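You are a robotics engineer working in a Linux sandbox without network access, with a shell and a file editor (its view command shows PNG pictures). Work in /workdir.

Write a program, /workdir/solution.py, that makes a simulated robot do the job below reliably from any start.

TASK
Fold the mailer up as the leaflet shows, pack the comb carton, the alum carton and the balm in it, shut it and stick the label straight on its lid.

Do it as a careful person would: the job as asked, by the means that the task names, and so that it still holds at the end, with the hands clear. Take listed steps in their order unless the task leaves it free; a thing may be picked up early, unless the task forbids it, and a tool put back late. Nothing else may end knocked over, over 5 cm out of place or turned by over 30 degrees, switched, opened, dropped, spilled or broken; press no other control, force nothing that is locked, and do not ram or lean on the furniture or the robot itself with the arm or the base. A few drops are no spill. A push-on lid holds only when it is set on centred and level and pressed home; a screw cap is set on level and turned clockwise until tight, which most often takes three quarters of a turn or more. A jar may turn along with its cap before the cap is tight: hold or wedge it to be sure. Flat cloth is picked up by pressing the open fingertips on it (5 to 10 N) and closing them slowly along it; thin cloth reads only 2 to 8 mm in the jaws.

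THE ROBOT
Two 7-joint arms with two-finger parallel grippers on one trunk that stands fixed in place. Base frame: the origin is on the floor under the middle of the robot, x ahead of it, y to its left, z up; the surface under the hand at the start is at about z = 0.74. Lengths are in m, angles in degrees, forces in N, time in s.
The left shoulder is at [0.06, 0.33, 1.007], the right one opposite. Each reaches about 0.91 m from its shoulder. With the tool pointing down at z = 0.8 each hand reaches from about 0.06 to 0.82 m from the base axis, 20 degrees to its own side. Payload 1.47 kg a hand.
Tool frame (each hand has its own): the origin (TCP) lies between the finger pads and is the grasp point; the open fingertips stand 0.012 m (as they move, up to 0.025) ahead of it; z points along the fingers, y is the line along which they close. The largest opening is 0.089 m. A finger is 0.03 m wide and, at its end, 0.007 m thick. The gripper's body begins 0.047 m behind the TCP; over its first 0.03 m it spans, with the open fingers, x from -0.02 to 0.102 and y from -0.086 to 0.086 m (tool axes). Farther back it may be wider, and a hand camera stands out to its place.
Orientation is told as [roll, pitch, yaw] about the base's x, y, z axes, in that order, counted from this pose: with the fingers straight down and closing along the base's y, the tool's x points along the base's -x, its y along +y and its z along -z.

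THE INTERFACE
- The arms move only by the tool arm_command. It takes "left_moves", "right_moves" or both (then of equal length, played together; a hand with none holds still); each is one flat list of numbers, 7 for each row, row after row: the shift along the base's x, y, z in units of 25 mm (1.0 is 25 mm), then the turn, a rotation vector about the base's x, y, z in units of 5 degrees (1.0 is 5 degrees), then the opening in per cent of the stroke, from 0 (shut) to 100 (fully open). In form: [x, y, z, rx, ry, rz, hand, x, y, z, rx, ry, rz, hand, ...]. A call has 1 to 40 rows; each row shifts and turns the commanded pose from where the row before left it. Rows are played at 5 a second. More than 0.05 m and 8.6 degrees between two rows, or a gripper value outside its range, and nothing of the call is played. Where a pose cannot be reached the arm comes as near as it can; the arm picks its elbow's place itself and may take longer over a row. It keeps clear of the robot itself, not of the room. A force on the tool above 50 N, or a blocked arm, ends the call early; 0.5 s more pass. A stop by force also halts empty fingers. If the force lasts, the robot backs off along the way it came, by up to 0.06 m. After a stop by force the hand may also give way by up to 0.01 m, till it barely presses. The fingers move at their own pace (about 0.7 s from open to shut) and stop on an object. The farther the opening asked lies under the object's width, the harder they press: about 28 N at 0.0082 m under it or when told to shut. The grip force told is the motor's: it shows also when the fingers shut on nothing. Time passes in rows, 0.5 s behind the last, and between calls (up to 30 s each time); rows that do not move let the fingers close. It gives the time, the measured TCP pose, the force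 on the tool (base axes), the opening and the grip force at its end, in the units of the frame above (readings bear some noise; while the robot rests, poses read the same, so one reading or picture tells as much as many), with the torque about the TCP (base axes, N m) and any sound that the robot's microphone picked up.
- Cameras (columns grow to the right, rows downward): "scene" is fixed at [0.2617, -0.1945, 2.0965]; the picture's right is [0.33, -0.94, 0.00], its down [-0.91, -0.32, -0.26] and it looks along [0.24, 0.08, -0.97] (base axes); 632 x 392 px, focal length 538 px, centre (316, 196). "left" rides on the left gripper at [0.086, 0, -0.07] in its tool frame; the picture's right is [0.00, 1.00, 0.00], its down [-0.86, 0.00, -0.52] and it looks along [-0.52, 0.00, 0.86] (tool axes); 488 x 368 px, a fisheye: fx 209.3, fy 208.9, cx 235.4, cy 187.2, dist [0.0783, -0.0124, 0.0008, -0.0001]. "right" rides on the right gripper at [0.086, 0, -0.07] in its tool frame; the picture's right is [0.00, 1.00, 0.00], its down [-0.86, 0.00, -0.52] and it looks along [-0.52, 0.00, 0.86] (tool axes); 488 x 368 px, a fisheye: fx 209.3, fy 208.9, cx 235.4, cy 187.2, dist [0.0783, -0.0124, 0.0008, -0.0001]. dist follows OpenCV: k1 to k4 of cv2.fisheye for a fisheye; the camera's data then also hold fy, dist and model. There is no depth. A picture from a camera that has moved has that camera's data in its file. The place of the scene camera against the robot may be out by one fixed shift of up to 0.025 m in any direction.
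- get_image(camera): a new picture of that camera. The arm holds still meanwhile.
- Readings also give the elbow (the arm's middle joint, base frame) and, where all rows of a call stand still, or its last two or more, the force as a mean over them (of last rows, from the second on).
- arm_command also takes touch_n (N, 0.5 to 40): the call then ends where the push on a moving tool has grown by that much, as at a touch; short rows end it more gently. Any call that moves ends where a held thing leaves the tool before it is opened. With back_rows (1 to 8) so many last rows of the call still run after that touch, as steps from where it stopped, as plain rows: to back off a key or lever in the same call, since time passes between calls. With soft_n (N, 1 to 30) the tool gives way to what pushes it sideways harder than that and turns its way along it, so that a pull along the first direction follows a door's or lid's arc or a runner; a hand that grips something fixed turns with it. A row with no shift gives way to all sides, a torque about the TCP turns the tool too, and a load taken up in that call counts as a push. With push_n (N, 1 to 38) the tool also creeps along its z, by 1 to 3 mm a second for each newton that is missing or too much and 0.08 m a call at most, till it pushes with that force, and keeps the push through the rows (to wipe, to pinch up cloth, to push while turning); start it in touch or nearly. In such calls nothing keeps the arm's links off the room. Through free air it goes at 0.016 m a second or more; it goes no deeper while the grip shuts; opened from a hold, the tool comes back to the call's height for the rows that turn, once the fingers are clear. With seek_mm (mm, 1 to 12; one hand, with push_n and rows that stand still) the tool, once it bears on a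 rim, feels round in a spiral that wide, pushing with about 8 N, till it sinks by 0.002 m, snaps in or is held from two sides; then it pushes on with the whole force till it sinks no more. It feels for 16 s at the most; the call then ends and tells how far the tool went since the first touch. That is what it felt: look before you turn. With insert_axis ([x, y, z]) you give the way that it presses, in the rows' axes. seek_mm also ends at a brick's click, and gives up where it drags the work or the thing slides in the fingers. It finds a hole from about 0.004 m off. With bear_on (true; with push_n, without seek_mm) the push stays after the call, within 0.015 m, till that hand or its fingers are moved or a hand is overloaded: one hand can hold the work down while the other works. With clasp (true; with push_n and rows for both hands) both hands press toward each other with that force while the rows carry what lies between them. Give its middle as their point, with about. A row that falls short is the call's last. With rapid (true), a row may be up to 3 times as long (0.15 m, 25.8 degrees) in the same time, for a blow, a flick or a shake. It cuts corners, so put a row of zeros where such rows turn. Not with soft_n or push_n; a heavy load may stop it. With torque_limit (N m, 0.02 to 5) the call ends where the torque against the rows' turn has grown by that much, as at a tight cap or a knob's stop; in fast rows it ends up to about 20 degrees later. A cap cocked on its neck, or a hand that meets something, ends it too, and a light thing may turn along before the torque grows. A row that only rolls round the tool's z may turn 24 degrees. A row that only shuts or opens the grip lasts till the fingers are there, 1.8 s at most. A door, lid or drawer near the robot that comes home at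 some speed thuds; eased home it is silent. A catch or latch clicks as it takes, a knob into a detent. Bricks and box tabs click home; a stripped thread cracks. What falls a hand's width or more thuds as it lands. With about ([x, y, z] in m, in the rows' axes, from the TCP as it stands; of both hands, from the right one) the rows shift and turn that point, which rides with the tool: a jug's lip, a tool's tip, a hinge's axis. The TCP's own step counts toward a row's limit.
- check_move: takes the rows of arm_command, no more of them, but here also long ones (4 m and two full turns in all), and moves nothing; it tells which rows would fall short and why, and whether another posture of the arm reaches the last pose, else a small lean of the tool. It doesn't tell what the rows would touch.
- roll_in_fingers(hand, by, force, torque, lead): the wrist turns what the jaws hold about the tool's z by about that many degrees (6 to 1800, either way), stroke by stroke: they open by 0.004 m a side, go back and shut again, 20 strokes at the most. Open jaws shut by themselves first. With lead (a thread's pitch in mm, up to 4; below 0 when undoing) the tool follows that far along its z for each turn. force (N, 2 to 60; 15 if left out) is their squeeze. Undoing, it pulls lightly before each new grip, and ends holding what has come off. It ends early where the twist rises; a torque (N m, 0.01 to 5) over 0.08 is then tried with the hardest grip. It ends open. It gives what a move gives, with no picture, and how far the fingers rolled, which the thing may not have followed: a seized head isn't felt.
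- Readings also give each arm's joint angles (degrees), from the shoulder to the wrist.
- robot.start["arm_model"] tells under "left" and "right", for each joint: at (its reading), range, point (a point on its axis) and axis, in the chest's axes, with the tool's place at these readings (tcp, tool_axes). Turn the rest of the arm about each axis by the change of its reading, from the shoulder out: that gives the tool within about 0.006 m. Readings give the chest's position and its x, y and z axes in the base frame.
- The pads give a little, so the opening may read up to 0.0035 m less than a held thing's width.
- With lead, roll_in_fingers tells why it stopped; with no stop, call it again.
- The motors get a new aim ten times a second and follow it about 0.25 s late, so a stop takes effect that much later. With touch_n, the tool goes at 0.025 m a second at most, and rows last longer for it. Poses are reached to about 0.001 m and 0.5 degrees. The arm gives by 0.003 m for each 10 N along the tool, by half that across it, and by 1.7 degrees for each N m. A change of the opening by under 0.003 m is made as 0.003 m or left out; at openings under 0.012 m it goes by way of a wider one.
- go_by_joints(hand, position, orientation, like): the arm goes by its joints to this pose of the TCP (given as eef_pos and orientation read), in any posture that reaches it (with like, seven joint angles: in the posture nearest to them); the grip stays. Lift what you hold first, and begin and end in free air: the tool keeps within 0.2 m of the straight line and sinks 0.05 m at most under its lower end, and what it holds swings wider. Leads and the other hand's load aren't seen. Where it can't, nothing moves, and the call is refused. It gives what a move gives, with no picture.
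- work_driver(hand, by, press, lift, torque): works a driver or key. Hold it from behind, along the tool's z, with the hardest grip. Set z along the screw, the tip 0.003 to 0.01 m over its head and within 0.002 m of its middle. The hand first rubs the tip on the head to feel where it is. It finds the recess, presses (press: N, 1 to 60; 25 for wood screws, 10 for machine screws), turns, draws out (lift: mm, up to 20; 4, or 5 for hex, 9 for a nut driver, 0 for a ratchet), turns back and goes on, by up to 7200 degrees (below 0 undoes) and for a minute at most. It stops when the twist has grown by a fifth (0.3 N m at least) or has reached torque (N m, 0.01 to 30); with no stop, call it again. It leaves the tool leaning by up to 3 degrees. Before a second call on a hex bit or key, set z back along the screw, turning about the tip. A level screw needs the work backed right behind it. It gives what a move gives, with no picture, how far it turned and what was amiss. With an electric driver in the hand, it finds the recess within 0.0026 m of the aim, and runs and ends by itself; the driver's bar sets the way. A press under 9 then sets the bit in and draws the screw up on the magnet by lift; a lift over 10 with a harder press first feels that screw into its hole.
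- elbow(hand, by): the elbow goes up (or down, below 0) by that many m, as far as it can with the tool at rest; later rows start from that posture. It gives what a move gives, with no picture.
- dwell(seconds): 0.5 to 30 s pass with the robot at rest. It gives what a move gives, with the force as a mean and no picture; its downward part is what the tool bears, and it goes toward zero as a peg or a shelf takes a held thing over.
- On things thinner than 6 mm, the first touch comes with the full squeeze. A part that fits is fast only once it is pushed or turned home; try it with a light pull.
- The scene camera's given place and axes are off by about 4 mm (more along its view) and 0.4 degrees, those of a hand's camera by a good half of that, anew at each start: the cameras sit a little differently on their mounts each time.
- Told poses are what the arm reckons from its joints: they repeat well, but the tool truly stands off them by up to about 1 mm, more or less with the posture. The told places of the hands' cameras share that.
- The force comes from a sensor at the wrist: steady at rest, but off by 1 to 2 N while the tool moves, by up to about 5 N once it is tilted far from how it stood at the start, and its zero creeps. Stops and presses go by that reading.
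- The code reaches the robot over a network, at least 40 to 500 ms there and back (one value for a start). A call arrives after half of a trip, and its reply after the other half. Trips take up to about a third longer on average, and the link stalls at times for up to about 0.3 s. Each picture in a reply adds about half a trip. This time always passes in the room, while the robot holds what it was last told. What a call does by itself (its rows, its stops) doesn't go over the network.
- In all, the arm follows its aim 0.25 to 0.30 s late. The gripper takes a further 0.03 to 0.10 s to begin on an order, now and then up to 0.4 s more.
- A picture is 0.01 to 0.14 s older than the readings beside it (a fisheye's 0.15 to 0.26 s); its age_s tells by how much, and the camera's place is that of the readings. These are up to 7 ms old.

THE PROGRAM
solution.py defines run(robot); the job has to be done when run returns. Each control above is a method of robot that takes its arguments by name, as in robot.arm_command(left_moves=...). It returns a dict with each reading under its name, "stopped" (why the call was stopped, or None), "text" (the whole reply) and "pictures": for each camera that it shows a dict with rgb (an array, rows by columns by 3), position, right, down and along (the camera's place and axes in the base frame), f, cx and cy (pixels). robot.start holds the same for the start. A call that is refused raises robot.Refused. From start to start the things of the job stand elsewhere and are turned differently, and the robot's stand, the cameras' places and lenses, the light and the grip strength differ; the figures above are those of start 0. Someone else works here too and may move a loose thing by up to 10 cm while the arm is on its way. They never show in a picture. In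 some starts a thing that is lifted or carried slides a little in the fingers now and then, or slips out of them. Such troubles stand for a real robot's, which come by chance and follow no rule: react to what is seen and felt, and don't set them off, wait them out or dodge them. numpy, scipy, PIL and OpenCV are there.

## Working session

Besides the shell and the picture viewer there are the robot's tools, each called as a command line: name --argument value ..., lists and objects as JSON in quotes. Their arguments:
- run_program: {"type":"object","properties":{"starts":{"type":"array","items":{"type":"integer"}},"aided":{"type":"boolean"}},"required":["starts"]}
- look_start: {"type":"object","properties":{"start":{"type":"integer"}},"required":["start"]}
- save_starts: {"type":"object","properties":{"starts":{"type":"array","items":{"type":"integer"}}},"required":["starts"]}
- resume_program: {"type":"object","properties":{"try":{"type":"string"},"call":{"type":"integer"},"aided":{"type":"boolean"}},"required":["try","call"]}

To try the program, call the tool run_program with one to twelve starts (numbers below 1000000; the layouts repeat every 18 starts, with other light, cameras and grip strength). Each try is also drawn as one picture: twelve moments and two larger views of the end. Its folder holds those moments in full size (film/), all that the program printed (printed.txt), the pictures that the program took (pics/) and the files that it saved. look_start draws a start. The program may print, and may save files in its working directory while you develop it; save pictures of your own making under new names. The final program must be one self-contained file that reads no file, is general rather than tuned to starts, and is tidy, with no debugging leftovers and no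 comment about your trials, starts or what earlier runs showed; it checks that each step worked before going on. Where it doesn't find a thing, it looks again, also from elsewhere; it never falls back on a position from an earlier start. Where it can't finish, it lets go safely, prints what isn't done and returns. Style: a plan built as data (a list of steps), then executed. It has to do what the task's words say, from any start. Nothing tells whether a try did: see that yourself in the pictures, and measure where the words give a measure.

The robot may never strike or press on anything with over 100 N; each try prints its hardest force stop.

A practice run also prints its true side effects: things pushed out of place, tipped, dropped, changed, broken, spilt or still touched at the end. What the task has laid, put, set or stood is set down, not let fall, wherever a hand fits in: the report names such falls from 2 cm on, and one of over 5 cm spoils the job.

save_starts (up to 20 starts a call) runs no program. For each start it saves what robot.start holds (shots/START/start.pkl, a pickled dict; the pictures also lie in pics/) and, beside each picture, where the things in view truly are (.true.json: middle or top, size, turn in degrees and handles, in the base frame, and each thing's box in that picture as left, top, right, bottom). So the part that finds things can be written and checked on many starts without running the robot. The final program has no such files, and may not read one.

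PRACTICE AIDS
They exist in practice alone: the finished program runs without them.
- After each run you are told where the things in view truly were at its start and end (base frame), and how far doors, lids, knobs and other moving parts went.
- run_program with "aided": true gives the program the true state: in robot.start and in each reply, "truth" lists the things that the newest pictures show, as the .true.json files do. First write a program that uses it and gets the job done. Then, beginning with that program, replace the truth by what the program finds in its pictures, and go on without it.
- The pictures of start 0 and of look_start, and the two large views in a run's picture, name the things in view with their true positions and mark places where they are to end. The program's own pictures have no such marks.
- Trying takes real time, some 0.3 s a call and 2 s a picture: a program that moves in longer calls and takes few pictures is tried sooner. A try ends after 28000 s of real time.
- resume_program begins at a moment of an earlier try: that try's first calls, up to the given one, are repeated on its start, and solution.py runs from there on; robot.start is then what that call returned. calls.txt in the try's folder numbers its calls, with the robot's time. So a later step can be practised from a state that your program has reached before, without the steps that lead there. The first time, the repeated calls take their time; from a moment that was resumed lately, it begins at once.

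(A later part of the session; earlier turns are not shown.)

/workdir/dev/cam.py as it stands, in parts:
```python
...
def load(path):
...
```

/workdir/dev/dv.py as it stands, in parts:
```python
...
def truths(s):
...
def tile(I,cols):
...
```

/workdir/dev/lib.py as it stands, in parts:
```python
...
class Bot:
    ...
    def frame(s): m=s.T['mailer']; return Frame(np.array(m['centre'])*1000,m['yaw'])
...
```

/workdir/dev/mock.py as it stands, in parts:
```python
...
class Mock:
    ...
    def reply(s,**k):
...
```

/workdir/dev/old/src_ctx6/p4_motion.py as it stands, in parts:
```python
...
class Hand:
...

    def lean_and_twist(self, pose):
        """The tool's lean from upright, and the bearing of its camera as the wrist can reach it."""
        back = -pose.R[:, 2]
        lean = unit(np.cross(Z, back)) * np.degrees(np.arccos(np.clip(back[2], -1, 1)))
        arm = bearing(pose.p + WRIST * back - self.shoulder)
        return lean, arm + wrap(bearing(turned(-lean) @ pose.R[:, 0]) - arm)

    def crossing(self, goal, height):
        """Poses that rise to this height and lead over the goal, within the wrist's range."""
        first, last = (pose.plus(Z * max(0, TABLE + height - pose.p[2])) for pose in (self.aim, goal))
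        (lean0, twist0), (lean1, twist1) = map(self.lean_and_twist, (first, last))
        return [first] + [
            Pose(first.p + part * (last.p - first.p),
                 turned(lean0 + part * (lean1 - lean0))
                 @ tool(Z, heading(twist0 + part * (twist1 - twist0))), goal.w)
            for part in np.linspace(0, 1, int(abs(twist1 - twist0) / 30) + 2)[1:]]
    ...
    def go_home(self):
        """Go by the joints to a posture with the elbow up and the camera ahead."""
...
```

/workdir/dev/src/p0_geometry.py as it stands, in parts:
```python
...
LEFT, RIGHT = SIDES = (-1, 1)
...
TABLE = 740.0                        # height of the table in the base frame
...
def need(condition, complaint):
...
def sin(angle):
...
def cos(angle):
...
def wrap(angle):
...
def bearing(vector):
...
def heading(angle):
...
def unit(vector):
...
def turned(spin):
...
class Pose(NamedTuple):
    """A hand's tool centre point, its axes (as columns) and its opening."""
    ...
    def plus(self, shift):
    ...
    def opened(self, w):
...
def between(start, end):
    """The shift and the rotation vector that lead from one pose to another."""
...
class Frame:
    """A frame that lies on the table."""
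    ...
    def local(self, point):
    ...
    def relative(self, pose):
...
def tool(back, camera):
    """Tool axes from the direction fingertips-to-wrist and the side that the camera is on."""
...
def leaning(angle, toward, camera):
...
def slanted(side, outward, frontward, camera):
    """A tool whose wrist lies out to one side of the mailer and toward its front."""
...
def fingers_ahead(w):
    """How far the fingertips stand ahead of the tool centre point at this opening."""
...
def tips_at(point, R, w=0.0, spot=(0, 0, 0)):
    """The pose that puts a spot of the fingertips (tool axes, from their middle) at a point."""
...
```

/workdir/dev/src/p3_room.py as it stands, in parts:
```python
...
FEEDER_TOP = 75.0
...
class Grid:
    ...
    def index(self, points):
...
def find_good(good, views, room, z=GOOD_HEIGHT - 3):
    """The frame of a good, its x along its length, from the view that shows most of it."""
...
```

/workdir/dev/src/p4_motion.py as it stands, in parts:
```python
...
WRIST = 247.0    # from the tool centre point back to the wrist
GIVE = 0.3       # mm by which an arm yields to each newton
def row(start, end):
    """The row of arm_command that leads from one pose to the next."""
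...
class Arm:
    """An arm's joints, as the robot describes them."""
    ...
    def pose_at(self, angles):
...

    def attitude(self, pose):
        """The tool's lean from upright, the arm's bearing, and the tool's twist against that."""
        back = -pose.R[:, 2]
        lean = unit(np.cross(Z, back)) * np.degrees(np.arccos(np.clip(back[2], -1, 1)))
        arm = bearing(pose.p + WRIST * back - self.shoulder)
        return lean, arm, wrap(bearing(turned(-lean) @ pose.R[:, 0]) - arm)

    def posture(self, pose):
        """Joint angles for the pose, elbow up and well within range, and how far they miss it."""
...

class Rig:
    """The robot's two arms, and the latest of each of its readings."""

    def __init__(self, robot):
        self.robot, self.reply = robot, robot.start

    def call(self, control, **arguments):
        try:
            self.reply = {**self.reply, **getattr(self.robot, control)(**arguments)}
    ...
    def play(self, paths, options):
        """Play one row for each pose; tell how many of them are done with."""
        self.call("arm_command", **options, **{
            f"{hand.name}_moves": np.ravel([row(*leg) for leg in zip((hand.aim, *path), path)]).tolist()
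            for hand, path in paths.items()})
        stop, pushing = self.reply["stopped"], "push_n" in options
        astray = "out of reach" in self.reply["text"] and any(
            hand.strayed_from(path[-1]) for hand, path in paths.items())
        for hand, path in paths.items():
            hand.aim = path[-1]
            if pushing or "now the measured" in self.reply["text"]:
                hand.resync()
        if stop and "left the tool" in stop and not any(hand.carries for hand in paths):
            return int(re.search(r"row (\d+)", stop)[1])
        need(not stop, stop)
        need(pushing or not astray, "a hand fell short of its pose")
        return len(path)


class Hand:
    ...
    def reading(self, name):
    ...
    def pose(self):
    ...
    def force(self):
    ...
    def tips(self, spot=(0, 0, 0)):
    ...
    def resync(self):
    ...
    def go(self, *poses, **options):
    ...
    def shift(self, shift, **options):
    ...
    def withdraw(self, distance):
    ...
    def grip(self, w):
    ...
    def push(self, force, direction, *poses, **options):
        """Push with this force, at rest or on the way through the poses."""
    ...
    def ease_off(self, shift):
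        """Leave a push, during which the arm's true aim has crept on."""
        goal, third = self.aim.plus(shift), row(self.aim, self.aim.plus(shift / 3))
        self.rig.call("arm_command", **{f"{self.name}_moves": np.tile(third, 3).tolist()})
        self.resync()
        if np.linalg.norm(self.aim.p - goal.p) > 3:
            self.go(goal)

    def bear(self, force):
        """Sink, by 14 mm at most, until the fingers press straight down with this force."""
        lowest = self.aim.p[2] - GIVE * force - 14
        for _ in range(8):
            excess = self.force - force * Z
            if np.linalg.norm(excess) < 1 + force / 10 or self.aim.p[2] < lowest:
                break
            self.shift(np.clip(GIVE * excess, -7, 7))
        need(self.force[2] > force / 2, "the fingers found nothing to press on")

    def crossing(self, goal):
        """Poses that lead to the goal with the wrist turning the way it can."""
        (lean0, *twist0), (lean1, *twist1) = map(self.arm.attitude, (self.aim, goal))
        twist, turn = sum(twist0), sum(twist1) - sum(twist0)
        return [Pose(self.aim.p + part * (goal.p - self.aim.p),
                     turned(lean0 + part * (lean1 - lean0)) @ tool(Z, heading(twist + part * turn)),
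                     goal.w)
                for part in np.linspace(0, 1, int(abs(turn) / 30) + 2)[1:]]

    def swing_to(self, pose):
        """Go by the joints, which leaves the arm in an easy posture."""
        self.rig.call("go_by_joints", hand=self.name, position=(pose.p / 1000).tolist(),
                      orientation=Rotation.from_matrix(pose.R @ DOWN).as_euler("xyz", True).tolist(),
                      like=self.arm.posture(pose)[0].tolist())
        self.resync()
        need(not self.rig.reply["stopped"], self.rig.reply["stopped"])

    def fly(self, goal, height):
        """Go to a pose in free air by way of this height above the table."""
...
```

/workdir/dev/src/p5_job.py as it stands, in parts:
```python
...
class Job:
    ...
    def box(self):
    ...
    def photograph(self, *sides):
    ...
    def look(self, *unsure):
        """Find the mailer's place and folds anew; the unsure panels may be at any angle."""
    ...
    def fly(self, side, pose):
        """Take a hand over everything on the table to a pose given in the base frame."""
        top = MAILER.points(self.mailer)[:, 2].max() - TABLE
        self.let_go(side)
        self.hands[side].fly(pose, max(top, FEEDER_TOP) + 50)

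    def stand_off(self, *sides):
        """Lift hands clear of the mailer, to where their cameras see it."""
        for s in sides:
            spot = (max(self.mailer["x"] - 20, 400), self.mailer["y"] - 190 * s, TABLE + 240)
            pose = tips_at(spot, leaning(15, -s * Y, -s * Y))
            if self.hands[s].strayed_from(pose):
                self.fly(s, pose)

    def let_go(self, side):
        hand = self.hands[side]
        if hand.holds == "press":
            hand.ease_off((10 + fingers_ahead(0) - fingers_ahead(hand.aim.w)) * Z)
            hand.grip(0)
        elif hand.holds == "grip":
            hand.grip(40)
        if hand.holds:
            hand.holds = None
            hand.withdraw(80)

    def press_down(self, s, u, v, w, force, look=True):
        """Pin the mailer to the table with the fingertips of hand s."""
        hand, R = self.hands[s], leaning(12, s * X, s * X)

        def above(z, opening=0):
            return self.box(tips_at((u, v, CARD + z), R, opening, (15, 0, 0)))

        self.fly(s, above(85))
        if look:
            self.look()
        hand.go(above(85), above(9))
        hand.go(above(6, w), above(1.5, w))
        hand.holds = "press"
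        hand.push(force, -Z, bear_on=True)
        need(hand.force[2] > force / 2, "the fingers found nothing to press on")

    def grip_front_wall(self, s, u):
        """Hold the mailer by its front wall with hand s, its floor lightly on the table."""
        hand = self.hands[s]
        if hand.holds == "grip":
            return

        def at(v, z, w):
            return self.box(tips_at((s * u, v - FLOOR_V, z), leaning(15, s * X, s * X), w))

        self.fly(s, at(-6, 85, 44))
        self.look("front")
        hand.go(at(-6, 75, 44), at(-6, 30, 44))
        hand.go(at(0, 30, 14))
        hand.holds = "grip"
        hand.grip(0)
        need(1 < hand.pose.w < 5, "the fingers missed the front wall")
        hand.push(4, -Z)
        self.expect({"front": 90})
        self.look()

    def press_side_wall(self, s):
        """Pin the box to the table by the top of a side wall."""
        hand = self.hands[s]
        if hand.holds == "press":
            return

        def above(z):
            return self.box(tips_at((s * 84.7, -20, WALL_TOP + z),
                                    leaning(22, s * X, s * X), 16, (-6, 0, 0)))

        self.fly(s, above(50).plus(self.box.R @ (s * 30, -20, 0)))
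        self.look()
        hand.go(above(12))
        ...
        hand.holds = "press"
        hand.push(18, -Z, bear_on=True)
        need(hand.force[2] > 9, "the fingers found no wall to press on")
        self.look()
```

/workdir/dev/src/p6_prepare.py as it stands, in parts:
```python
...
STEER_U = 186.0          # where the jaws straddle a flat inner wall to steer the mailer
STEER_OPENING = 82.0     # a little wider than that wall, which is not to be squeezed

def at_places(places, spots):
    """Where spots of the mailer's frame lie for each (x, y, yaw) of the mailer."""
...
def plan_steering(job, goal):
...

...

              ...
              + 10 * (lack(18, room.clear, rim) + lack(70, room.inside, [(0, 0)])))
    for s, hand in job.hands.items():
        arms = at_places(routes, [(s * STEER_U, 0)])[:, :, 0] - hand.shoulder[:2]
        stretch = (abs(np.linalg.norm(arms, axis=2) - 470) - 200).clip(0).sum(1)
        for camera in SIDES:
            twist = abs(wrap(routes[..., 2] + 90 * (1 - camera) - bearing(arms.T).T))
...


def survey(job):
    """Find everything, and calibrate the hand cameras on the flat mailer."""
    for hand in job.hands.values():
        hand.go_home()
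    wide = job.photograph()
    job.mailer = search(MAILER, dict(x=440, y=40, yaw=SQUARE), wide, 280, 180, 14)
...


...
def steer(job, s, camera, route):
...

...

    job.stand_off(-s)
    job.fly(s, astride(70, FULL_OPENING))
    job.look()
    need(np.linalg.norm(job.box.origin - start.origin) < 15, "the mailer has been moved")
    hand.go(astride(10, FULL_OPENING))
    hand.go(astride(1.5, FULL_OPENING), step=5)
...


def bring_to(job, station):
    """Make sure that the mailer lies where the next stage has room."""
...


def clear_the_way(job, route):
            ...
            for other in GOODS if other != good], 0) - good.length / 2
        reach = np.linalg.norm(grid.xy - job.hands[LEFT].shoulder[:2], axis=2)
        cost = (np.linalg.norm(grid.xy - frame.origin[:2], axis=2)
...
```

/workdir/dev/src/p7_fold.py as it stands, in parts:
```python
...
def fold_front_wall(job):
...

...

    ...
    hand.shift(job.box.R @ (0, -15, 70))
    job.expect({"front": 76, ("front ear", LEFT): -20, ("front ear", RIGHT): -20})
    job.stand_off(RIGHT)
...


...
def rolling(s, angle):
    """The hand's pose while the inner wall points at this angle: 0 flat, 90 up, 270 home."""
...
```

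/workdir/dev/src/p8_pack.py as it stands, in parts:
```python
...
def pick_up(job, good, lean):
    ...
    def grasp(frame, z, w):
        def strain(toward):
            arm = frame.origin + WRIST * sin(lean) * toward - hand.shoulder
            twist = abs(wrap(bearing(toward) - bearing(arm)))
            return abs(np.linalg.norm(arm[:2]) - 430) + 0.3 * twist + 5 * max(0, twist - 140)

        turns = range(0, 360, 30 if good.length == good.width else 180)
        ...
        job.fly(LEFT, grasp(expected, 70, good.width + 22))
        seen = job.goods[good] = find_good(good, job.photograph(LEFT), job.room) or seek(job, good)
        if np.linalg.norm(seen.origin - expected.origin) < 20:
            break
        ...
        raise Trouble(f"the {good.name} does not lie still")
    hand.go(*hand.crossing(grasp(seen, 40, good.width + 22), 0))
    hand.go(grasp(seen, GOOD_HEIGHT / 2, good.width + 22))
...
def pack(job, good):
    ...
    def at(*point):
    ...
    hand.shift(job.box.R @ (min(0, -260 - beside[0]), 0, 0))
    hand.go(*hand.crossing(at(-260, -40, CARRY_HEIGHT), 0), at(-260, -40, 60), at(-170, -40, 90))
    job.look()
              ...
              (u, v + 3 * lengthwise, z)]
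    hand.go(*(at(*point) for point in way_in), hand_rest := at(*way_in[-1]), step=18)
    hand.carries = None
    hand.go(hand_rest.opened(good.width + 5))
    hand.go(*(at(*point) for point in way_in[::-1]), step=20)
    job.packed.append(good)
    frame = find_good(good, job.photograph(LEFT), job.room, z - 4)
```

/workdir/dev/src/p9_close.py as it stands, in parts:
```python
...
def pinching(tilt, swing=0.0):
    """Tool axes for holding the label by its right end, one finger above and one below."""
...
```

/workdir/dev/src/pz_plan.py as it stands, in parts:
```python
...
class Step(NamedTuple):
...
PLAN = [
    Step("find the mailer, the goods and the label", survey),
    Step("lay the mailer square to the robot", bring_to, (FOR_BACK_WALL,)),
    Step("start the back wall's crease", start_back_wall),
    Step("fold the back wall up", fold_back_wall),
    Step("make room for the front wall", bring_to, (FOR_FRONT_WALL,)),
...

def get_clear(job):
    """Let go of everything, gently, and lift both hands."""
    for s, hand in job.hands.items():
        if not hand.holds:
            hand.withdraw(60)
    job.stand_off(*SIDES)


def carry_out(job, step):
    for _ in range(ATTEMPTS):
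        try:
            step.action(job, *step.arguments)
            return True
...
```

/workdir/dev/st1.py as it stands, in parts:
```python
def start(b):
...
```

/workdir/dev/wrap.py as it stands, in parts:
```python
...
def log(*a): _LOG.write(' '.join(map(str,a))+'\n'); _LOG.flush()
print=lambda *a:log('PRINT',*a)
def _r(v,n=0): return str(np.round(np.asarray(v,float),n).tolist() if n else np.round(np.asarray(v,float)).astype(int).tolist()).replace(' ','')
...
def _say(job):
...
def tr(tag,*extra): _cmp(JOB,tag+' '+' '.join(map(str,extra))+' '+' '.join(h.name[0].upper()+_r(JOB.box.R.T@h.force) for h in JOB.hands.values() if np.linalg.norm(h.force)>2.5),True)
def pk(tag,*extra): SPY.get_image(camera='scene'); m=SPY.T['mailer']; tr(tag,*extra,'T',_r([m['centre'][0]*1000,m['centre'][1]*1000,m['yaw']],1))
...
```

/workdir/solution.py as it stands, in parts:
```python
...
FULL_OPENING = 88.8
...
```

```bash
cd /workdir/dev; python - <<'E'
def sub(p,*pairs):
    s=open('src/'+p).read()
    for a,b in zip(pairs[::2],pairs[1::2]):
        assert s.count(a)>=1,(p,a); s=s.replace(a,b)
    open('src/'+p,'w').write(s)
sub('p4_motion.py',
'''            if pushing or "now the measured" in self.reply["text"]:''','''            if pushing or astray or "now the measured" in self.reply["text"]:''',
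'''need(pushing or not astray, "a hand fell short of its pose")''','''need(not astray, "a hand fell short of its pose")''',
'''            excess = self.force - force * Z
''','''            excess = self.force - force * Z
            excess[:2] *= np.linalg.norm(excess[:2]) > 4
''',
'''"""Sink, by 14 mm at most, until the fingers press straight down with this force."""
        lowest = self.aim.p[2] - GIVE * force - 14''','''"""Sink until the fingers press straight down with this force."""
        lowest = self.aim.p[2] - GIVE * force - 10''',
'''        goal, third = self.aim.plus(shift), row(self.aim, self.aim.plus(shift / 3))
        self.rig.call("arm_command", **{f"{self.name}_moves": np.tile(third, 3).tolist()})
        self.resync()
        if np.linalg.norm(self.aim.p - goal.p) > 3:
            self.go(goal)
''','''        self.shift(shift, step=np.linalg.norm(shift) / 3)
        self.resync()
''')
sub('p5_job.py',
'max(top, FEEDER_TOP) + 50','max(top, FEEDER_TOP) + 75',
'''    def stand_off(self, *sides):''','''    def stand_off(self, *sides, away=190):''',
'''            spot = (max(self.mailer["x"] - 20, 400), self.mailer["y"] - 190 * s, TABLE + 240)''',
'''            spot = (max(self.mailer["x"] - 20, 400), self.mailer["y"] - away * s, TABLE + 250)''',
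'''            hand.ease_off((10 + fingers_ahead(0) - fingers_ahead(hand.aim.w)) * Z)
''','''            hand.shift((hand.pose.p[2] - hand.aim.p[2] + 35 - fingers_ahead(hand.aim.w)) * Z)
''',
'''        hand.push(force, -Z, bear_on=True)
        need(hand.force[2] > force / 2, "the fingers found nothing to press on")
''','''        hand.bear(force)
''',
'hand.push(4, -Z)','hand.bear(4)',
'''        hand.push(18, -Z, bear_on=True)
        need(hand.force[2] > 9, "the fingers found no wall to press on")
''','''        hand.bear(18)
''')
sub('p6_prepare.py','hand.shoulder','hand.arm.shoulder',
'''    for hand in job.hands.values():
        hand.go_home()
''','''    for s, hand in job.hands.items():
        hand.swing_to(Pose(np.array([460, -290 * s, TABLE + 290]), tool(Z, X), 0))
        hand.grip(0)
''','job.hands[LEFT].shoulder','job.hands[LEFT].arm.shoulder',
'''    job.stand_off(-s)
    job.fly(s, astride''','''    across = (s * (at_places(route, [(s * STEER_U, 0)])[:, 0, 1] - job.mailer["y"])).max()
    job.stand_off(-s, away=max(190, 270 + across))
    job.fly(s, astride''')
sub('p7_fold.py',''', ("front ear", LEFT): -20, ("front ear", RIGHT): -20})''','''})''')
sub('p8_pack.py','''            arm = frame.origin + WRIST * sin(lean) * toward - hand.shoulder
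            twist = abs(wrap(bearing(toward) - bearing(arm)))
            return abs(np.linalg.norm(arm[:2]) - 430) + 0.3 * twist + 5 * max(0, twist - 140)
''','''            arm = frame.origin + WRIST * sin(lean) * toward - hand.arm.shoulder
            twist = abs(wrap(bearing(toward) - bearing(arm)))
            return abs(np.linalg.norm(arm[:2]) - 430) + 0.3 * twist + 5 * max(0, twist - 140)
''',
'width + 22), 0))','width + 22)))','CARRY_HEIGHT), 0)','CARRY_HEIGHT))')
E
cat > s/t.py <<'E'
from dv import *
import time
st=pickle.load(open('/workdir/shots/0/start.pkl','rb'))
for h,s in (('left',-1),('right',1)):
    A=Arm(st['arm_model'][h],st['chest position']); B=Frame(465,0,-90)
    for nm,P in [('home',Pose(np.array([460,-290*s,1030]),tool(Z,X),0)),('off',tips_at((445,-190*s,990),leaning(15,-s*Y,-s*Y))),('ear',B(tips_at((s*165,70,260),slanted(s,38,0,-s*X)))),('earlow',B(tips_at((s*100,70,30),slanted(s,38,0,-s*X)))),
      ('roll',B(rolling(s,0).plus(230*Z))),('flap',B(tips_at((-200,0,230),leaning(30,-X,-X),40))),('lab',B(tips_at((44,-18,126),pinching(25)))),('scoop',B(tips_at((32,-124,260),leaning(45,-Y,X)))),('shove',B(tips_at((32,-124,260),tool((.2,-sin(52),cos(52)),X))))]:
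        t=time.time(); q,e=A.posture(P); print(h,nm,np.round(q).astype(int).tolist(),round(e,1),round(time.time()-t,2))
E
./mk final; cat dv.py; ./py s/t.py
```

```text
"""offline: load the program's parts"""
import glob,json,pickle,time,sys
for _f in sorted(glob.glob('/workdir/dev/src/p*.py')): exec(compile(open(_f).read(),_f,'exec'))
def loadpic(path):
    c=json.load(open(path.replace('.png','.json'))); c['rgb']=cv2.imread(path)[:,:,::-1].copy(); return c
def truths(s):
    T={}
    for c in ('scene','left','right'):
        for t in json.load(open(f'/workdir/shots/{s}/pics/000_{c}.true.json'))['things']: T[t['name']]=t
    return T
def draw(view,state,shape=None,sc=2,image='card',reach=3):
    shape=shape or MAILER; im=cv2.resize(view.rgb.clip(0,255).astype(np.uint8),None,fx=sc,fy=sc,interpolation=cv2.INTER_CUBIC)
    rim,P,_,_=shape.contour(state,view); e=find_edges(shape,state,view,reach,image); ok=set(e.rim)
    for i,p in zip(rim,view.project(P)): cv2.circle(im,tuple(((p+.5)*sc-.5).round().astype(int).tolist()),1,(0,255,0) if i in ok else (255,0,0),-1)
    return im
def save(rgb,p='/tmp/a.png'): cv2.imwrite(p,np.ascontiguousarray(rgb[:,:,::-1]))
def tile(I,cols):
    I=list(I); I+=[I[0]*0]*(-len(I)%cols); return np.vstack([np.hstack(I[i:i+cols]) for i in range(0,len(I),cols)])
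left home [-1, -15, 6, 122, 2, 73, 4] 0.3 0.04
left off [7, 13, 3, 94, -165, -71, -85] 1.9 0.11
left ear [1, 1, 1, 114, 41, 70, -105] 1.1 0.06
left earlow [3, 48, 1, 90, -130, -52, 58] 1.5 0.13
left roll [2, -10, -3, 136, 45, 63, -26] 0.5 0.04
left flap [0, 17, -3, 99, -147, -70, -106] 1.6 0.07
left lab [-101, -106, 42, 46, 65, 136, 165] 88.7 0.07
left scoop [-33, -106, 61, 134, 71, 78, -77] 3.2 0.14
left shove [-32, -106, 66, 128, 58, 75, -65] 3.4 0.1
right home [6, -15, 0, 122, 0, 73, 6] 0.2 0.03
right off [11, -16, 0, 128, 16, 66, 95] 0.2 0.03
right ear [1, 1, 1, 114, 41, 70, -105] 0.4 0.03
right earlow [10, 25, 4, 121, 60, 42, -126] 0.7 0.08
right roll [-3, -10, 2, 136, 46, 64, -26] 0.5 0.04
right flap [63, 61, -14, 23, -6, 109, -39] 66.8 0.04
right lab [14, 0, 16, 133, 47, 38, -165] 161.4 0.02
right scoop [23, -39, 37, 150, -24, 39, 165] 2.5 0.04
right shove [24, -48, 34, 163, -27, 20, 165] 2.5 0.05
```

```bash
cd /workdir/dev; cat > ed.py <<'E'
def sub(p,*pairs):
    s=open('/workdir/dev/src/'+p).read()
    for a,b in zip(pairs[::2],pairs[1::2]):
        assert s.count(a)>=1,(p,a); s=s.replace(a,b)
    open('/workdir/dev/src/'+p,'w').write(s)
def cut(p,a,b,new):
    s=open('/workdir/dev/src/'+p).read(); i=s.index(a); j=s.index(b,i) if b else len(s)
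    open('/workdir/dev/src/'+p,'w').write(s[:i]+new+s[j:])
E
python - <<'E'
from ed import *
cut('p4_motion.py','    def attitude','class Rig','''    def direction(self, pose):
        """The bearing of the wrist from the shoulder."""
        return bearing(pose.p - WRIST * pose.R[:, 2] - self.shoulder)

    def posture(self, pose):
        """How strained the arm is at this pose, and its easiest joint angles there."""
        easy = np.array([self.direction(pose) * self.joints[0][1][2], 10, 0, 110, 0, 60, 0])
        limits = self.limits + [[10], [-10]]

        def errors(angles):
            shift, spin = between(self.pose_at(angles), pose)
            return [*shift, *4 * spin, *(angles - easy) * [8, 1, 8, 1, 2, 2, 1] / 200]

        tries = [least_squares(errors, np.clip([*easy[:6], roll], *limits), bounds=limits, ftol=1e-3)
                 for roll in (-120, 0, 120)]
        best = min(tries, key=lambda result: result.cost)
        return np.linalg.norm(best.fun), best.x


''')
cut('p4_motion.py','    def crossing','    def swing_to','''    def lean_and_twist(self, pose):
        """The tool's lean from upright, and the bearing of its camera as the wrist can reach it."""
        back, arm = -pose.R[:, 2], self.arm.direction(pose)
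        lean = unit(np.cross(Z, back)) * np.degrees(np.arccos(np.clip(back[2], -1, 1)))
        return lean, arm + wrap(bearing(turned(-lean) @ pose.R[:, 0]) - arm)

    def crossing(self, goal):
        """Poses that lead straight to the goal, with the wrist turning the way it can."""
        (lean0, twist0), (lean1, twist1) = map(self.lean_and_twist, (self.aim, goal))
        return [Pose(self.aim.p + part * (goal.p - self.aim.p),
                     turned(lean0 + part * (lean1 - lean0))
                     @ tool(Z, heading(twist0 + part * (twist1 - twist0))), goal.w)
                for part in np.linspace(0, 1, int(abs(twist1 - twist0) / 30) + 2)[1:]]

''')
sub('p4_motion.py','posture(pose)[0]','posture(pose)[1]')
E
sed -i 's/q,e=A.posture/e,q=A.posture/' s/t.py; cat >> s/t.py <<'E'
A=Arm(st['arm_model']['right'],st['chest position'])
for n in range(18):
    t=truths(n)['label']; F=Frame(t['centre'][0]*1000,t['centre'][1]*1000,t['yaw']); o=[]
    for sw in (-30,-15,0,15,30,45):
        r=[A.posture(F(tips_at((u,-18,z),pinching(tl,sw),22))) for u,z,tl in((25,76,20),)]
        o.append(f"{max(x[0] for x in r):.1f}"+(str(np.round(r[0][1]).astype(int).tolist()).replace(' ','') if sw==0 else ''))
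    print(n,np.round(F.origin[:2]),round(F.yaw),*o)
E
./py s/t.py
```

```text
left home [6, -15, 0, 122, 0, 73, 6] 0.2 0.11
left off [11, -16, 1, 128, 16, 66, 95] 0.5 0.16
left ear [1, 1, 1, 114, 41, 70, -105] 0.7 0.14
left earlow [10, 25, 4, 121, 60, 42, -126] 0.9 0.36
left roll [-3, -10, 2, 136, 46, 64, -26] 0.5 0.13
left flap [1, -12, 1, 129, 34, 65, 76] 0.5 0.13
left lab [67, 79, -33, 23, -12, 128, -140] 25.7 0.23
left scoop [73, -16, -2, 136, -54, 57, 11] 0.6 0.14
left shove [79, -6, -1, 128, -57, 73, 18] 0.6 0.13
right home [6, -15, 0, 122, 0, 73, 6] 0.2 0.11
right off [11, -16, 1, 128, 16, 66, 95] 0.5 0.16
right ear [1, 1, 1, 114, 41, 70, -105] 0.7 0.14
right earlow [10, 25, 4, 121, 60, 42, -126] 0.9 0.38
right roll [-3, -10, 2, 136, 46, 64, -26] 0.5 0.13
right flap [63, 61, -13, 22, -7, 109, -39] 66.8 0.13
right lab [8, 10, 3, 138, 85, 63, 126] 1.1 0.17
right scoop [105, -34, -31, 145, -66, 71, -165] 2.1 0.24
right shove [73, -39, -9, 157, -71, 46, -165] 1.2 0.26
0 [ 636. -384.] -57 113.5 89.9 58.2[-32,85,32,22,16,121,141] 21.1 1.1 1.0
1 [ 409. -372.] -55 0.8 0.8 0.8[-31,46,0,91,24,110,107] 0.8 0.8 0.8
2 [ 392. -269.] -78 0.7 0.7 0.8[-31,26,0,128,44,88,109] 0.8 0.9 1.0
3 [ 348. -236.] -127 0.8 0.9 24.7[45,30,-80,171,90,103,94] 7.1 12.5 45.4
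4 [ 482. -306.] -127 0.9 0.9 1.1[-36,12,3,152,87,69,108] 1.2 1.5 5.3
5 [ 317. -242.] -68 0.7 0.7 0.7[-27,21,0,136,38,88,105] 0.8 0.8 0.9
6 [ 284. -361.] -81 0.7 0.7 0.7[-51,22,0,134,28,91,102] 0.7 0.7 0.8
7 [ 398. -358.] -97 0.7 0.8 0.8[-47,24,1,131,47,87,109] 0.8 0.9 1.0
8 [ 326. -299.] -97 0.7 0.7 0.8[-48,13,1,149,46,82,104] 0.8 0.9 23.9
9 [ 419. -225.] -103 0.8 0.8 0.9[-29,13,2,149,70,75,108] 1.1 1.2 5.1
10 [ 437. -317.] -96 0.8 0.8 0.8[-39,25,1,130,53,84,112] 0.9 1.0 1.1
11 [ 548. -282.] -63 18.6 1.1 0.9[-21,57,1,72,41,109,124] 0.9 0.9 1.0
12 [ 335. -263.] -84 0.7 0.7 0.7[-37,17,1,143,45,84,105] 0.8 0.9 8.4
13 [ 398. -394.] -54 0.8 0.8 0.8[-33,47,0,89,22,111,106] 0.8 0.8 0.8
14 [ 599. -350.] -69 56.9 26.5 1.1[-28,73,2,43,44,118,133] 1.0 0.9 1.0
15 [ 572. -361.] -52 70.4 51.0 22.8[-30,85,32,22,12,129,137] 1.1 1.0 0.9
16 [ 324. -238.] -73 0.7 0.7 0.7[-29,19,1,139,41,86,105] 0.8 0.8 0.9
17 [ 534. -373.] -97 0.9 0.9 0.9[-38,38,1,106,54,89,120] 0.9 1.0 1.1
```

```bash
cd /workdir/dev; cat > s/e1.py <<'E'
def e(job):
    s=RIGHT; hand=job.hands[s]
    def astride(u,z,w): return job.box(tips_at((s*u,0,z),tool(Z,s*X),w))
    job.stand_off(LEFT); job.fly(s,astride(186,70,FULL_OPENING)); _say(job); job.look()
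    hand.go(astride(186,3,FULL_OPENING)); hand.bear(3); dz=job.box.local(hand.tips())[2]; log('tips',dz)
    for w in (85,82,79,76,73,70):
        hand.go(*[astride(186,dz-0.5,w)]*3); hand.bear(3); log(w,round(hand.pose.w,1),hand.reading('gripper_force'),_r(job.box.local(hand.tips()),1),_r(hand.force))
        if hand.reading('gripper_force')>8: break
    pk('sq'); job.photograph(s)
    hand.grip(FULL_OPENING); hand.shift(60*Z); job.look()
PLAN[8]=Step('x',e)
E
./mk run=052_start17 first=8 last=9 tries=1 exp=s/e1.py
```

```text
resume 052_start17 307
```

resume_program --try "052_start17" --call 307 --aided true

```text
start 17: the program ran to its end; ended at 468 s after 35 calls; force stops 1, the hardest at 50 N; side effects: none; picture: runs/053_start17/film.png
truly, at the start (base frame, m): mailer middle [0.523, 0.006, 0.741], turned -84.0 degrees; comb carton middle [0.725, 0.213, 0.748], turned 43.0 degrees; mailer inside top [0.527, 0.006, 0.743], turned -84.0 degrees; alum carton middle [0.626, 0.296, 0.748], turned 26.0 degrees; balm middle [0.421, 0.208, 0.748], turned -79.0 degrees; label middle [0.534, -0.373, 0.815], turned -97.0 degrees; mailer left inner wall middle [0.505, 0.192, 0.741], turned to -0.0 degrees (shut 90.0, open 0.0); mailer left wall top middle [0.508, 0.157, 0.741], turned to -0.0 degrees (shut 90.0, open 0.0); mailer left outer wall middle [0.512, 0.121, 0.741], turned to -0.0 degrees (shut 90.0, open 0.0); mailer left front ear middle [0.44, 0.097, 0.741], turned to -0.0 degrees (shut 90.0, open 0.0); mailer left back ear middle [0.587, 0.112, 0.741], turned to 0.0 degrees (shut 90.0, open 0.0); mailer right front ear middle [0.459, -0.1, 0.741], turned to -0.0 degrees (shut 90.0, open 0.0); mailer front wall middle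 [0.448, -0.002, 0.741], turned to 0.0 degrees (shut 90.0, open 0.0); mailer left lid wing middle [0.662, 0.116, 0.741], turned to 0.0 degrees (shut 90.0, open 0.0); mailer right outer wall middle [0.535, -0.109, 0.741], turned to -0.0 degrees (shut 90.0, open 0.0); mailer right wall top middle [0.539, -0.145, 0.741], turned to -0.0 degrees (shut 90.0, open 0.0)
truly, at the end (base frame, m): mailer middle [0.464, 0.0, 0.742], turned -88.0 degrees; comb carton middle [0.725, 0.213, 0.748], turned 43.0 degrees; mailer inside top [0.468, 0.001, 0.743], turned -88.0 degrees; alum carton middle [0.626, 0.296, 0.748], turned 26.0 degrees; balm middle [0.42, 0.274, 0.748], turned -79.0 degrees; label middle [0.534, -0.373, 0.815], turned -97.0 degrees; mailer right inner wall middle [0.47, -0.186, 0.742], turned to 0.0 degrees (shut 90.0, open 0.0); mailer right wall top middle [0.469, -0.151, 0.741], turned to -0.0 degrees (shut 90.0, open 0.0); mailer right outer wall middle [0.468, -0.115, 0.742], turned to -0.0 degrees (shut 90.0, open 0.0); mailer right front ear middle [0.413, -0.1, 0.77], turned to -1.0 degrees (shut 90.0, open 0.0); mailer right back ear middle [0.527, -0.096, 0.767], turned to -1.2 degrees (shut 90.0, open 0.0); mailer right lid wing middle [0.566, -0.092, 0.831], turned to 1.1 degrees (shut 90.0, open 0.0); mailer front wall middle [0.41, -0.001, 0.772], turned to 70.1 degrees (shut 90.0, open 0.0); mailer back wall middle [0.525, 0.002, 0.769], turned to 57.9 degrees (shut 90.0, open 0.0); mailer lid middle [0.564, 0.004, 0.832], turned to 0.3 degrees (shut 90.0, open 0.0); mailer left lid wing middle [0.561, 0.099, 0.831], turned to 0.0 degrees (shut 90.0, open 0.0)
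truly, parts that move: mailer left inner wall turns from 90 (shut) to 0 (open) degrees: -0 at the start, -0 to 1.1 on the way, 0.2 at the end; mailer left wall top turns from 90 (shut) to 0 (open) degrees: -0 at the start, -0.9 to -0 on the way, -0.2 at the end; mailer left outer wall turns from 90 (shut) to 0 (open) degrees: -0 at the start, -0.4 to 1 on the way, 0 at the end; mailer left front ear turns from 90 (shut) to 0 (open) degrees: -0 at the start, -1 to 1.4 on the way, -1 at the end; mailer left back ear turns from 90 (shut) to 0 (open) degrees: 0 at the start, -1.3 to 0.1 on the way, -1.2 at the end; mailer right front ear turns from 90 (shut) to 0 (open) degrees: -0 at the start, -1 to -0 on the way, -1 at the end; mailer front wall turns from 90 (shut) to 0 (open) degrees: 0 at the start, 0 to 70.6 on the way, 70.1 at the end; mailer left lid wing turns from 90 (shut) to 0 (open) degrees: 0 at the start, 0 to 0 on the way, 0 at the end
```

```bash
cd /workdir/dev; ./last 1
```

```text
# 053_start17
     l [447,196,1014] [0,-15,-90] F [0,0,0] w 0.0 q [12,-16,0,127,16,66,96]
     r [470,-186,822] [0,0,91] F [0,0,0] w 88.7 q [22,7,-3,135,1,38,108]
     ['stops so far: 1, the hardest at 50 N']
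  315 look 246/0 [466,1,-89] err [0.4,0.4,-0.1] fw=70/72 bw=58/57
tips -0.13521009314990806
85 85.3 0.7 [186.1,0.5,-0.0] [-1,0,3]
   stop 323 stopped in row 3 (right hand): the held thing left the tool; the commanded pose is now the
82 82.5 0.4 [185.3,1.1,-0.1] [0,0,2]
   stop 327 stopped in row 3 (right hand): the held thing left the tool; the commanded pose is now the
79 80.0 1.5 [185.4,0.7,-0.0] [-1,0,2]
76 80.0 7.1 [186.0,0.2,0.1] [0,0,2]
73 80.0 12.8 [186.3,0.2,0.4] [0,0,2]
  335 sq T [464.0,0.0,-88.0]  [466,1,-89] err [2.4,1.4,-1.1]
  342 <8 e @307 [464,1,-88] err [0.3,0.5,-0.2]
END 342 t 467 max err [2.4,1.4,1.1]
```

```bash
cd /workdir/dev; python - <<'E'
from ed import *
sub('p6_prepare.py','''STEER_OPENING = 82.0     # a little wider than that wall, which is not to be squeezed''','''STEER_OPENING = 79.0     # the jaws just touch that wall, which is not to be squeezed''')
cut('p6_prepare.py','    hand.go(astride(10, FULL','def bring_to','''    hand.go(astride(10, FULL_OPENING), astride(1, FULL_OPENING))
    hand.bear(3)
    hand.go(*[job.box(job.box.relative(hand.aim).plus(Z * (
        fingers_ahead(STEER_OPENING) - fingers_ahead(FULL_OPENING)))).opened(STEER_OPENING)] * 3)
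    hand.bear(4)
    for places in (route, route[-1:], route[-1:]):
        grasp = job.box.relative(hand.aim)
        hand.go(*(Frame(*place)(grasp) for place in places), step=14, turn=3.5)
        job.mailer.update(x=route[-1][0], y=route[-1][1], yaw=wrap(route[-1][2]))
        job.look()
        tr('steered', _r(job.box.local(hand.tips()), 1))
        miss = job.place - route[-1]
        if np.linalg.norm(miss[:2]) < 5 and abs(wrap(miss[2])) < 1.5:
            break
    hand.grip(FULL_OPENING)
    hand.shift(70 * Z)


''')
sub('p6_prepare.py','''    hand.go(*[job.box(job.box.relative(hand.aim).plus(Z * (
        fingers_ahead(STEER_OPENING) - fingers_ahead(FULL_OPENING)))).opened(STEER_OPENING)] * 3)
''','''    sink = fingers_ahead(STEER_OPENING) - fingers_ahead(FULL_OPENING)
    hand.go(*[hand.aim.plus(sink * Z).opened(STEER_OPENING)] * 3)
''')
cut('pz_plan.py','def get_clear','def carry_out','''def get_clear(job):
    """Let go of everything and lift both hands, as far as that can be done."""
    for hand in job.hands.values():
        with suppress(Trouble):
            if not hand.holds:
                hand.withdraw(60)
    for side in SIDES:
        with suppress(Trouble):
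            job.stand_off(side)


''')
sub('p8_pack.py',''', hand_rest := at(*way_in[-1]), step=18)''',''', step=18)''','hand.go(hand_rest.opened(good.width + 5))','hand.grip(good.width + 5)','''    frame = find_good(good, job.photograph(LEFT), job.room, z - 4)
''','''    job.photograph(LEFT)
''')
E
./mk run=052_start17 first=8 tries=1
```

```text
resume 052_start17 307
```

resume_program --try "052_start17" --call 307 --aided true

```text
start 17: the program ran to its end; ended at 659 s after 151 calls; force stops 0; side effects: none; picture: runs/054_start17/film.png
truly, at the start (base frame, m): mailer middle [0.523, 0.006, 0.741], turned -84.0 degrees; comb carton middle [0.725, 0.213, 0.748], turned 43.0 degrees; mailer inside top [0.527, 0.006, 0.743], turned -84.0 degrees; alum carton middle [0.626, 0.296, 0.748], turned 26.0 degrees; balm middle [0.421, 0.208, 0.748], turned -79.0 degrees; label middle [0.534, -0.373, 0.815], turned -97.0 degrees; mailer left inner wall middle [0.505, 0.192, 0.741], turned to -0.0 degrees (shut 90.0, open 0.0); mailer left wall top middle [0.508, 0.157, 0.741], turned to -0.0 degrees (shut 90.0, open 0.0); mailer left outer wall middle [0.512, 0.121, 0.741], turned to -0.0 degrees (shut 90.0, open 0.0); mailer left front ear middle [0.44, 0.097, 0.741], turned to -0.0 degrees (shut 90.0, open 0.0); mailer left back ear middle [0.587, 0.112, 0.741], turned to 0.0 degrees (shut 90.0, open 0.0); mailer right front ear middle [0.459, -0.1, 0.741], turned to -0.0 degrees (shut 90.0, open 0.0); mailer front wall middle [0.448, -0.002, 0.741], turned to 0.0 degrees (shut 90.0, open 0.0); mailer left lid wing middle [0.662, 0.116, 0.741], turned to 0.0 degrees (shut 90.0, open 0.0); mailer right outer wall middle [0.535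, -0.109, 0.741], turned to -0.0 degrees (shut 90.0, open 0.0); mailer right wall top middle [0.539, -0.145, 0.741], turned to -0.0 degrees (shut 90.0, open 0.0)
truly, at the end (base frame, m): mailer middle [0.472, 0.005, 0.741], turned -89.0 degrees; comb carton middle [0.725, 0.213, 0.748], turned 43.0 degrees; mailer inside top [0.476, 0.005, 0.743], turned -89.0 degrees; alum carton middle [0.626, 0.296, 0.748], turned 26.0 degrees; balm middle [0.42, 0.274, 0.748], turned -79.0 degrees; label middle [0.534, -0.373, 0.815], turned -97.0 degrees; mailer left inner wall middle [0.469, 0.1, 0.811], turned to 50.0 degrees (shut 90.0, open 0.0); mailer left wall top middle [0.468, 0.129, 0.795], turned to 55.1 degrees (shut 90.0, open 0.0); mailer left lid wing middle [0.57, 0.103, 0.83], turned to 1.1 degrees (shut 90.0, open 0.0); mailer right lid wing middle [0.574, -0.088, 0.83], turned to 1.2 degrees (shut 90.0, open 0.0); mailer right front ear middle [0.438, -0.079, 0.777], turned to 80.8 degrees (shut 90.0, open 0.0); mailer left front ear middle [0.434, 0.086, 0.777], turned to 85.0 degrees (shut 90.0, open 0.0); mailer left outer wall middle [0.469, 0.109, 0.767], turned to 49.9 degrees (shut 90.0, open 0.0); mailer left back ear middle [0.514, 0.091, 0.777], turned to 75.4 degrees (shut 90.0, open 0.0); mailer right back ear middle [0.519, -0.079, 0.777], turned to 73.6 degrees (shut 90.0, open 0.0); mailer right inner wall middle [0.476, -0.182, 0.744], turned to 1.0 degrees (shut 90.0, open 0.0)
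truly, parts that move: mailer left inner wall turns from 90 (shut) to 0 (open) degrees: -0 at the start, -0 to 93.2 on the way, 50 at the end; mailer left wall top turns from 90 (shut) to 0 (open) degrees: -0 at the start, -0.2 to 100 on the way, 55.1 at the end; mailer left outer wall turns from 90 (shut) to 0 (open) degrees: -0 at the start, -0 to 90.4 on the way, 49.9 at the end; mailer left front ear turns from 90 (shut) to 0 (open) degrees: -0 at the start, -1 to 90 on the way, 85 at the end; mailer left back ear turns from 90 (shut) to 0 (open) degrees: 0 at the start, -1.2 to 90 on the way, 75.4 at the end; mailer right front ear turns from 90 (shut) to 0 (open) degrees: -0 at the start, -1 to 81.3 on the way, 80.8 at the end; mailer front wall turns from 90 (shut) to 0 (open) degrees: 0 at the start, 0 to 90 on the way, 70.9 at the end; mailer left lid wing turns from 90 (shut) to 0 (open) degrees: 0 at the start, -1.8 to 1.1 on the way, 1.1 at the end
```

```bash
cd /workdir/dev; ./last 1 | grep -v "held thing"
```

```text
# 054_start17
  315 look 269/8 [467,1,-89] err [0.8,-0.1,-0.2] fw=70/71 bw=58/58 lfe=-1/-20
  325 look 209/1 [467,2,-89] err [0.1,0.9,-0.1] lfe=-1/-19 rfe=-1/-14
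  330 look 137/0 [467,-2,-89] err [0.4,-2.7,-0.1] lfe=-1/-20
  336 look 114/7 [467,-1,-89] err [0.4,-1.7,-0.0] lfe=-1/-20 rbe=74/80
  336 <8 fold_back_ear @307 [467,-1,-89] err [0.4,-1.7,-0.0] bw=56/55 lfe=-1/-20
  345 look 204/3 [467,0,-89] err [1.0,-1.7,-0.0]
  354 look 116/13 [468,2,-89] err [0.5,-1.6,-0.1] fw=89/90 lfe=-1/-20
  360 look 142/15 [469,2,-89] err [1.3,-2.5,0.1] fw=89/95 rfe=-1/-13
  366 look 123/10 [468,3,-89] err [1.4,-1.6,0.0] lfe=-1/-20 rfe=81/80
  366 <9 fold_front_ear @336 [468,3,-89] err [1.4,-1.6,0.0] lfe=-1/-20
  377 look 258/2 [469,5,-90] err [-0.1,-0.9,0.3] fw=71/72
  387 look 209/3 [469,6,-90] err [0.3,-0.3,0.2] lfe=-1/-20
  398 look 122/8 [470,6,-89] err [0.1,-0.2,0.7] lbe=75/80
  398 <10 fold_back_ear @366 [470,6,-89] err [0.1,-0.2,0.7]
  415 look 122/3 [471,5,-89] err [-0.1,-0.3,-0.1] fw=90/90
  421 look 145/13 [471,6,-89] err [0.0,1.0,-0.2] lfe=-1/-20
  427 look 136/0 [471,5,-89] err [0.2,0.9,-0.0] lfe=85/70
  427 <11 fold_front_ear @398 [471,5,-89] err [0.2,0.9,-0.0] lfe=85/70
  450 look 186/0 [471,5,-89] err [-0.3,0.3,0.2] lfe=85/70 liw=50/94
  NEED 450 the side wall did not lock < <module>:74 run:1702 carry_out:1598 roll_side:1298
     l [451,202,1013] [0,-15,-90] F [0,0,0] w 0.0 q [10,-15,0,127,16,66,94]
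     r [428,-53,794] [0,-15,91] F [0,0,3] w 2.8 q [29,12,5,137,28,25,99]
     ['taken']
PRINT Trying to roll and lock the left side: the side wall did not lock.
  458 <12 roll_side @427 [471,5,-89] err [-1.3,0.3,0.2] fw=71/90 lfe=85/70 low=50/51 lwt=55/86 liw=50/94
FAILED 12 roll and lock the left side
```

```bash
cd /workdir/dev; grep -n "def " st3.py st4.py st5.py | head -40; sed -n '/^def roll/,/^def [a-z]*$/p' st4.py | head -90; awk '$1>=120 && $1<=146' ../runs/054_start17/calls.txt | tr '\n' ';' | head -c 300;  awk '$1>=427 && $1<=452' ../runs/054_start17/calls.txt | tr '\n' ';'
```

```text
st3.py:1:def seat(b,s=-1):
st3.py:4:def upright(b,s=-1):
st4.py:1:def Wbrace(s,w=40):
st4.py:3:def Wear2(s,e,t,wall):
st4.py:7:def brace(b,s,w=36):
st4.py:11:def Wfear(s,t):
st4.py:13:def ear(b,s,e):
st4.py:19:def unbrace(b,s):
st4.py:21:def park(b,s): h=H[s>0]; b.fly(h,(np.array([400,-270*s,1000.]),b.R[h],0))
st4.py:22:def letgo(b,s): h=H[s>0]; b.grip(h,40); b.by(h,b.R[h][:,2]*-80); b.st('let go','scene')
st4.py:23:def allears(b):
st4.py:27:def side1(b): side(b,-1); seat(b,-1); letgo(b,1); park(b,1)
st4.py:28:def side2(b): take(b,-1,38); side(b,1); seat(b,1)
st5.py:1:def Wtop(s,dz=0): return O.W([s*84.7,-20,68.2+dz],tool([s*sind(22),0,cosd(22)],[s,0,0]),16,(-6,0,0))
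st5.py:2:def hold(b,s):
st5.py:4:def unhold(b,s): h=H[s>0]; b.leave(h,[0,0,15]); b.by(h,b.R[h][:,2]*-70)
st5.py:5:def pick(b,name,width,lean):
st5.py:13:def put(b,name,width,path,R):
st5.py:19:def pack(b):
st5.py:24:def up2(b): upright(b,1); letgo(b,-1)
120 173.1 s arm_command;121 174.0 s arm_command;122 174.8 s arm_command;123 175.9 s dwell;124 176.1 s get_image;125 176.3 s get_image;126 182.6 s arm_command;127 183.9 s arm_command;128 189.0 s arm_command;129 190.2 s arm_command;130 191.1 s arm_command;131 191.9 s arm_command;132 193.3 s arm_comman427 604.7 s get_image;428 607.2 s arm_command;429 612.0 s go_by_joints;430 613.6 s arm_command;431 617.0 s go_by_joints;432 618.4 s arm_command;433 619.9 s arm_command;434 621.1 s arm_command;435 622.8 s arm_command;436 626.6 s arm_command;437 630.5 s arm_command;438 633.7 s arm_command;439 634.6 s arm_command;440 636.0 s arm_command;441 637.2 s arm_command;442 638.8 s arm_command;443 640.9 s arm_command;444 642.1 s arm_command;445 643.5 s arm_command;446 645.6 s go_by_joints;447 646.5 s arm_command;448 647.6 s dwell;449 647.8 s get_image;450 648.0 s get_image;451 650.3 s arm_command;452 651.6 s go_by_joints;
```

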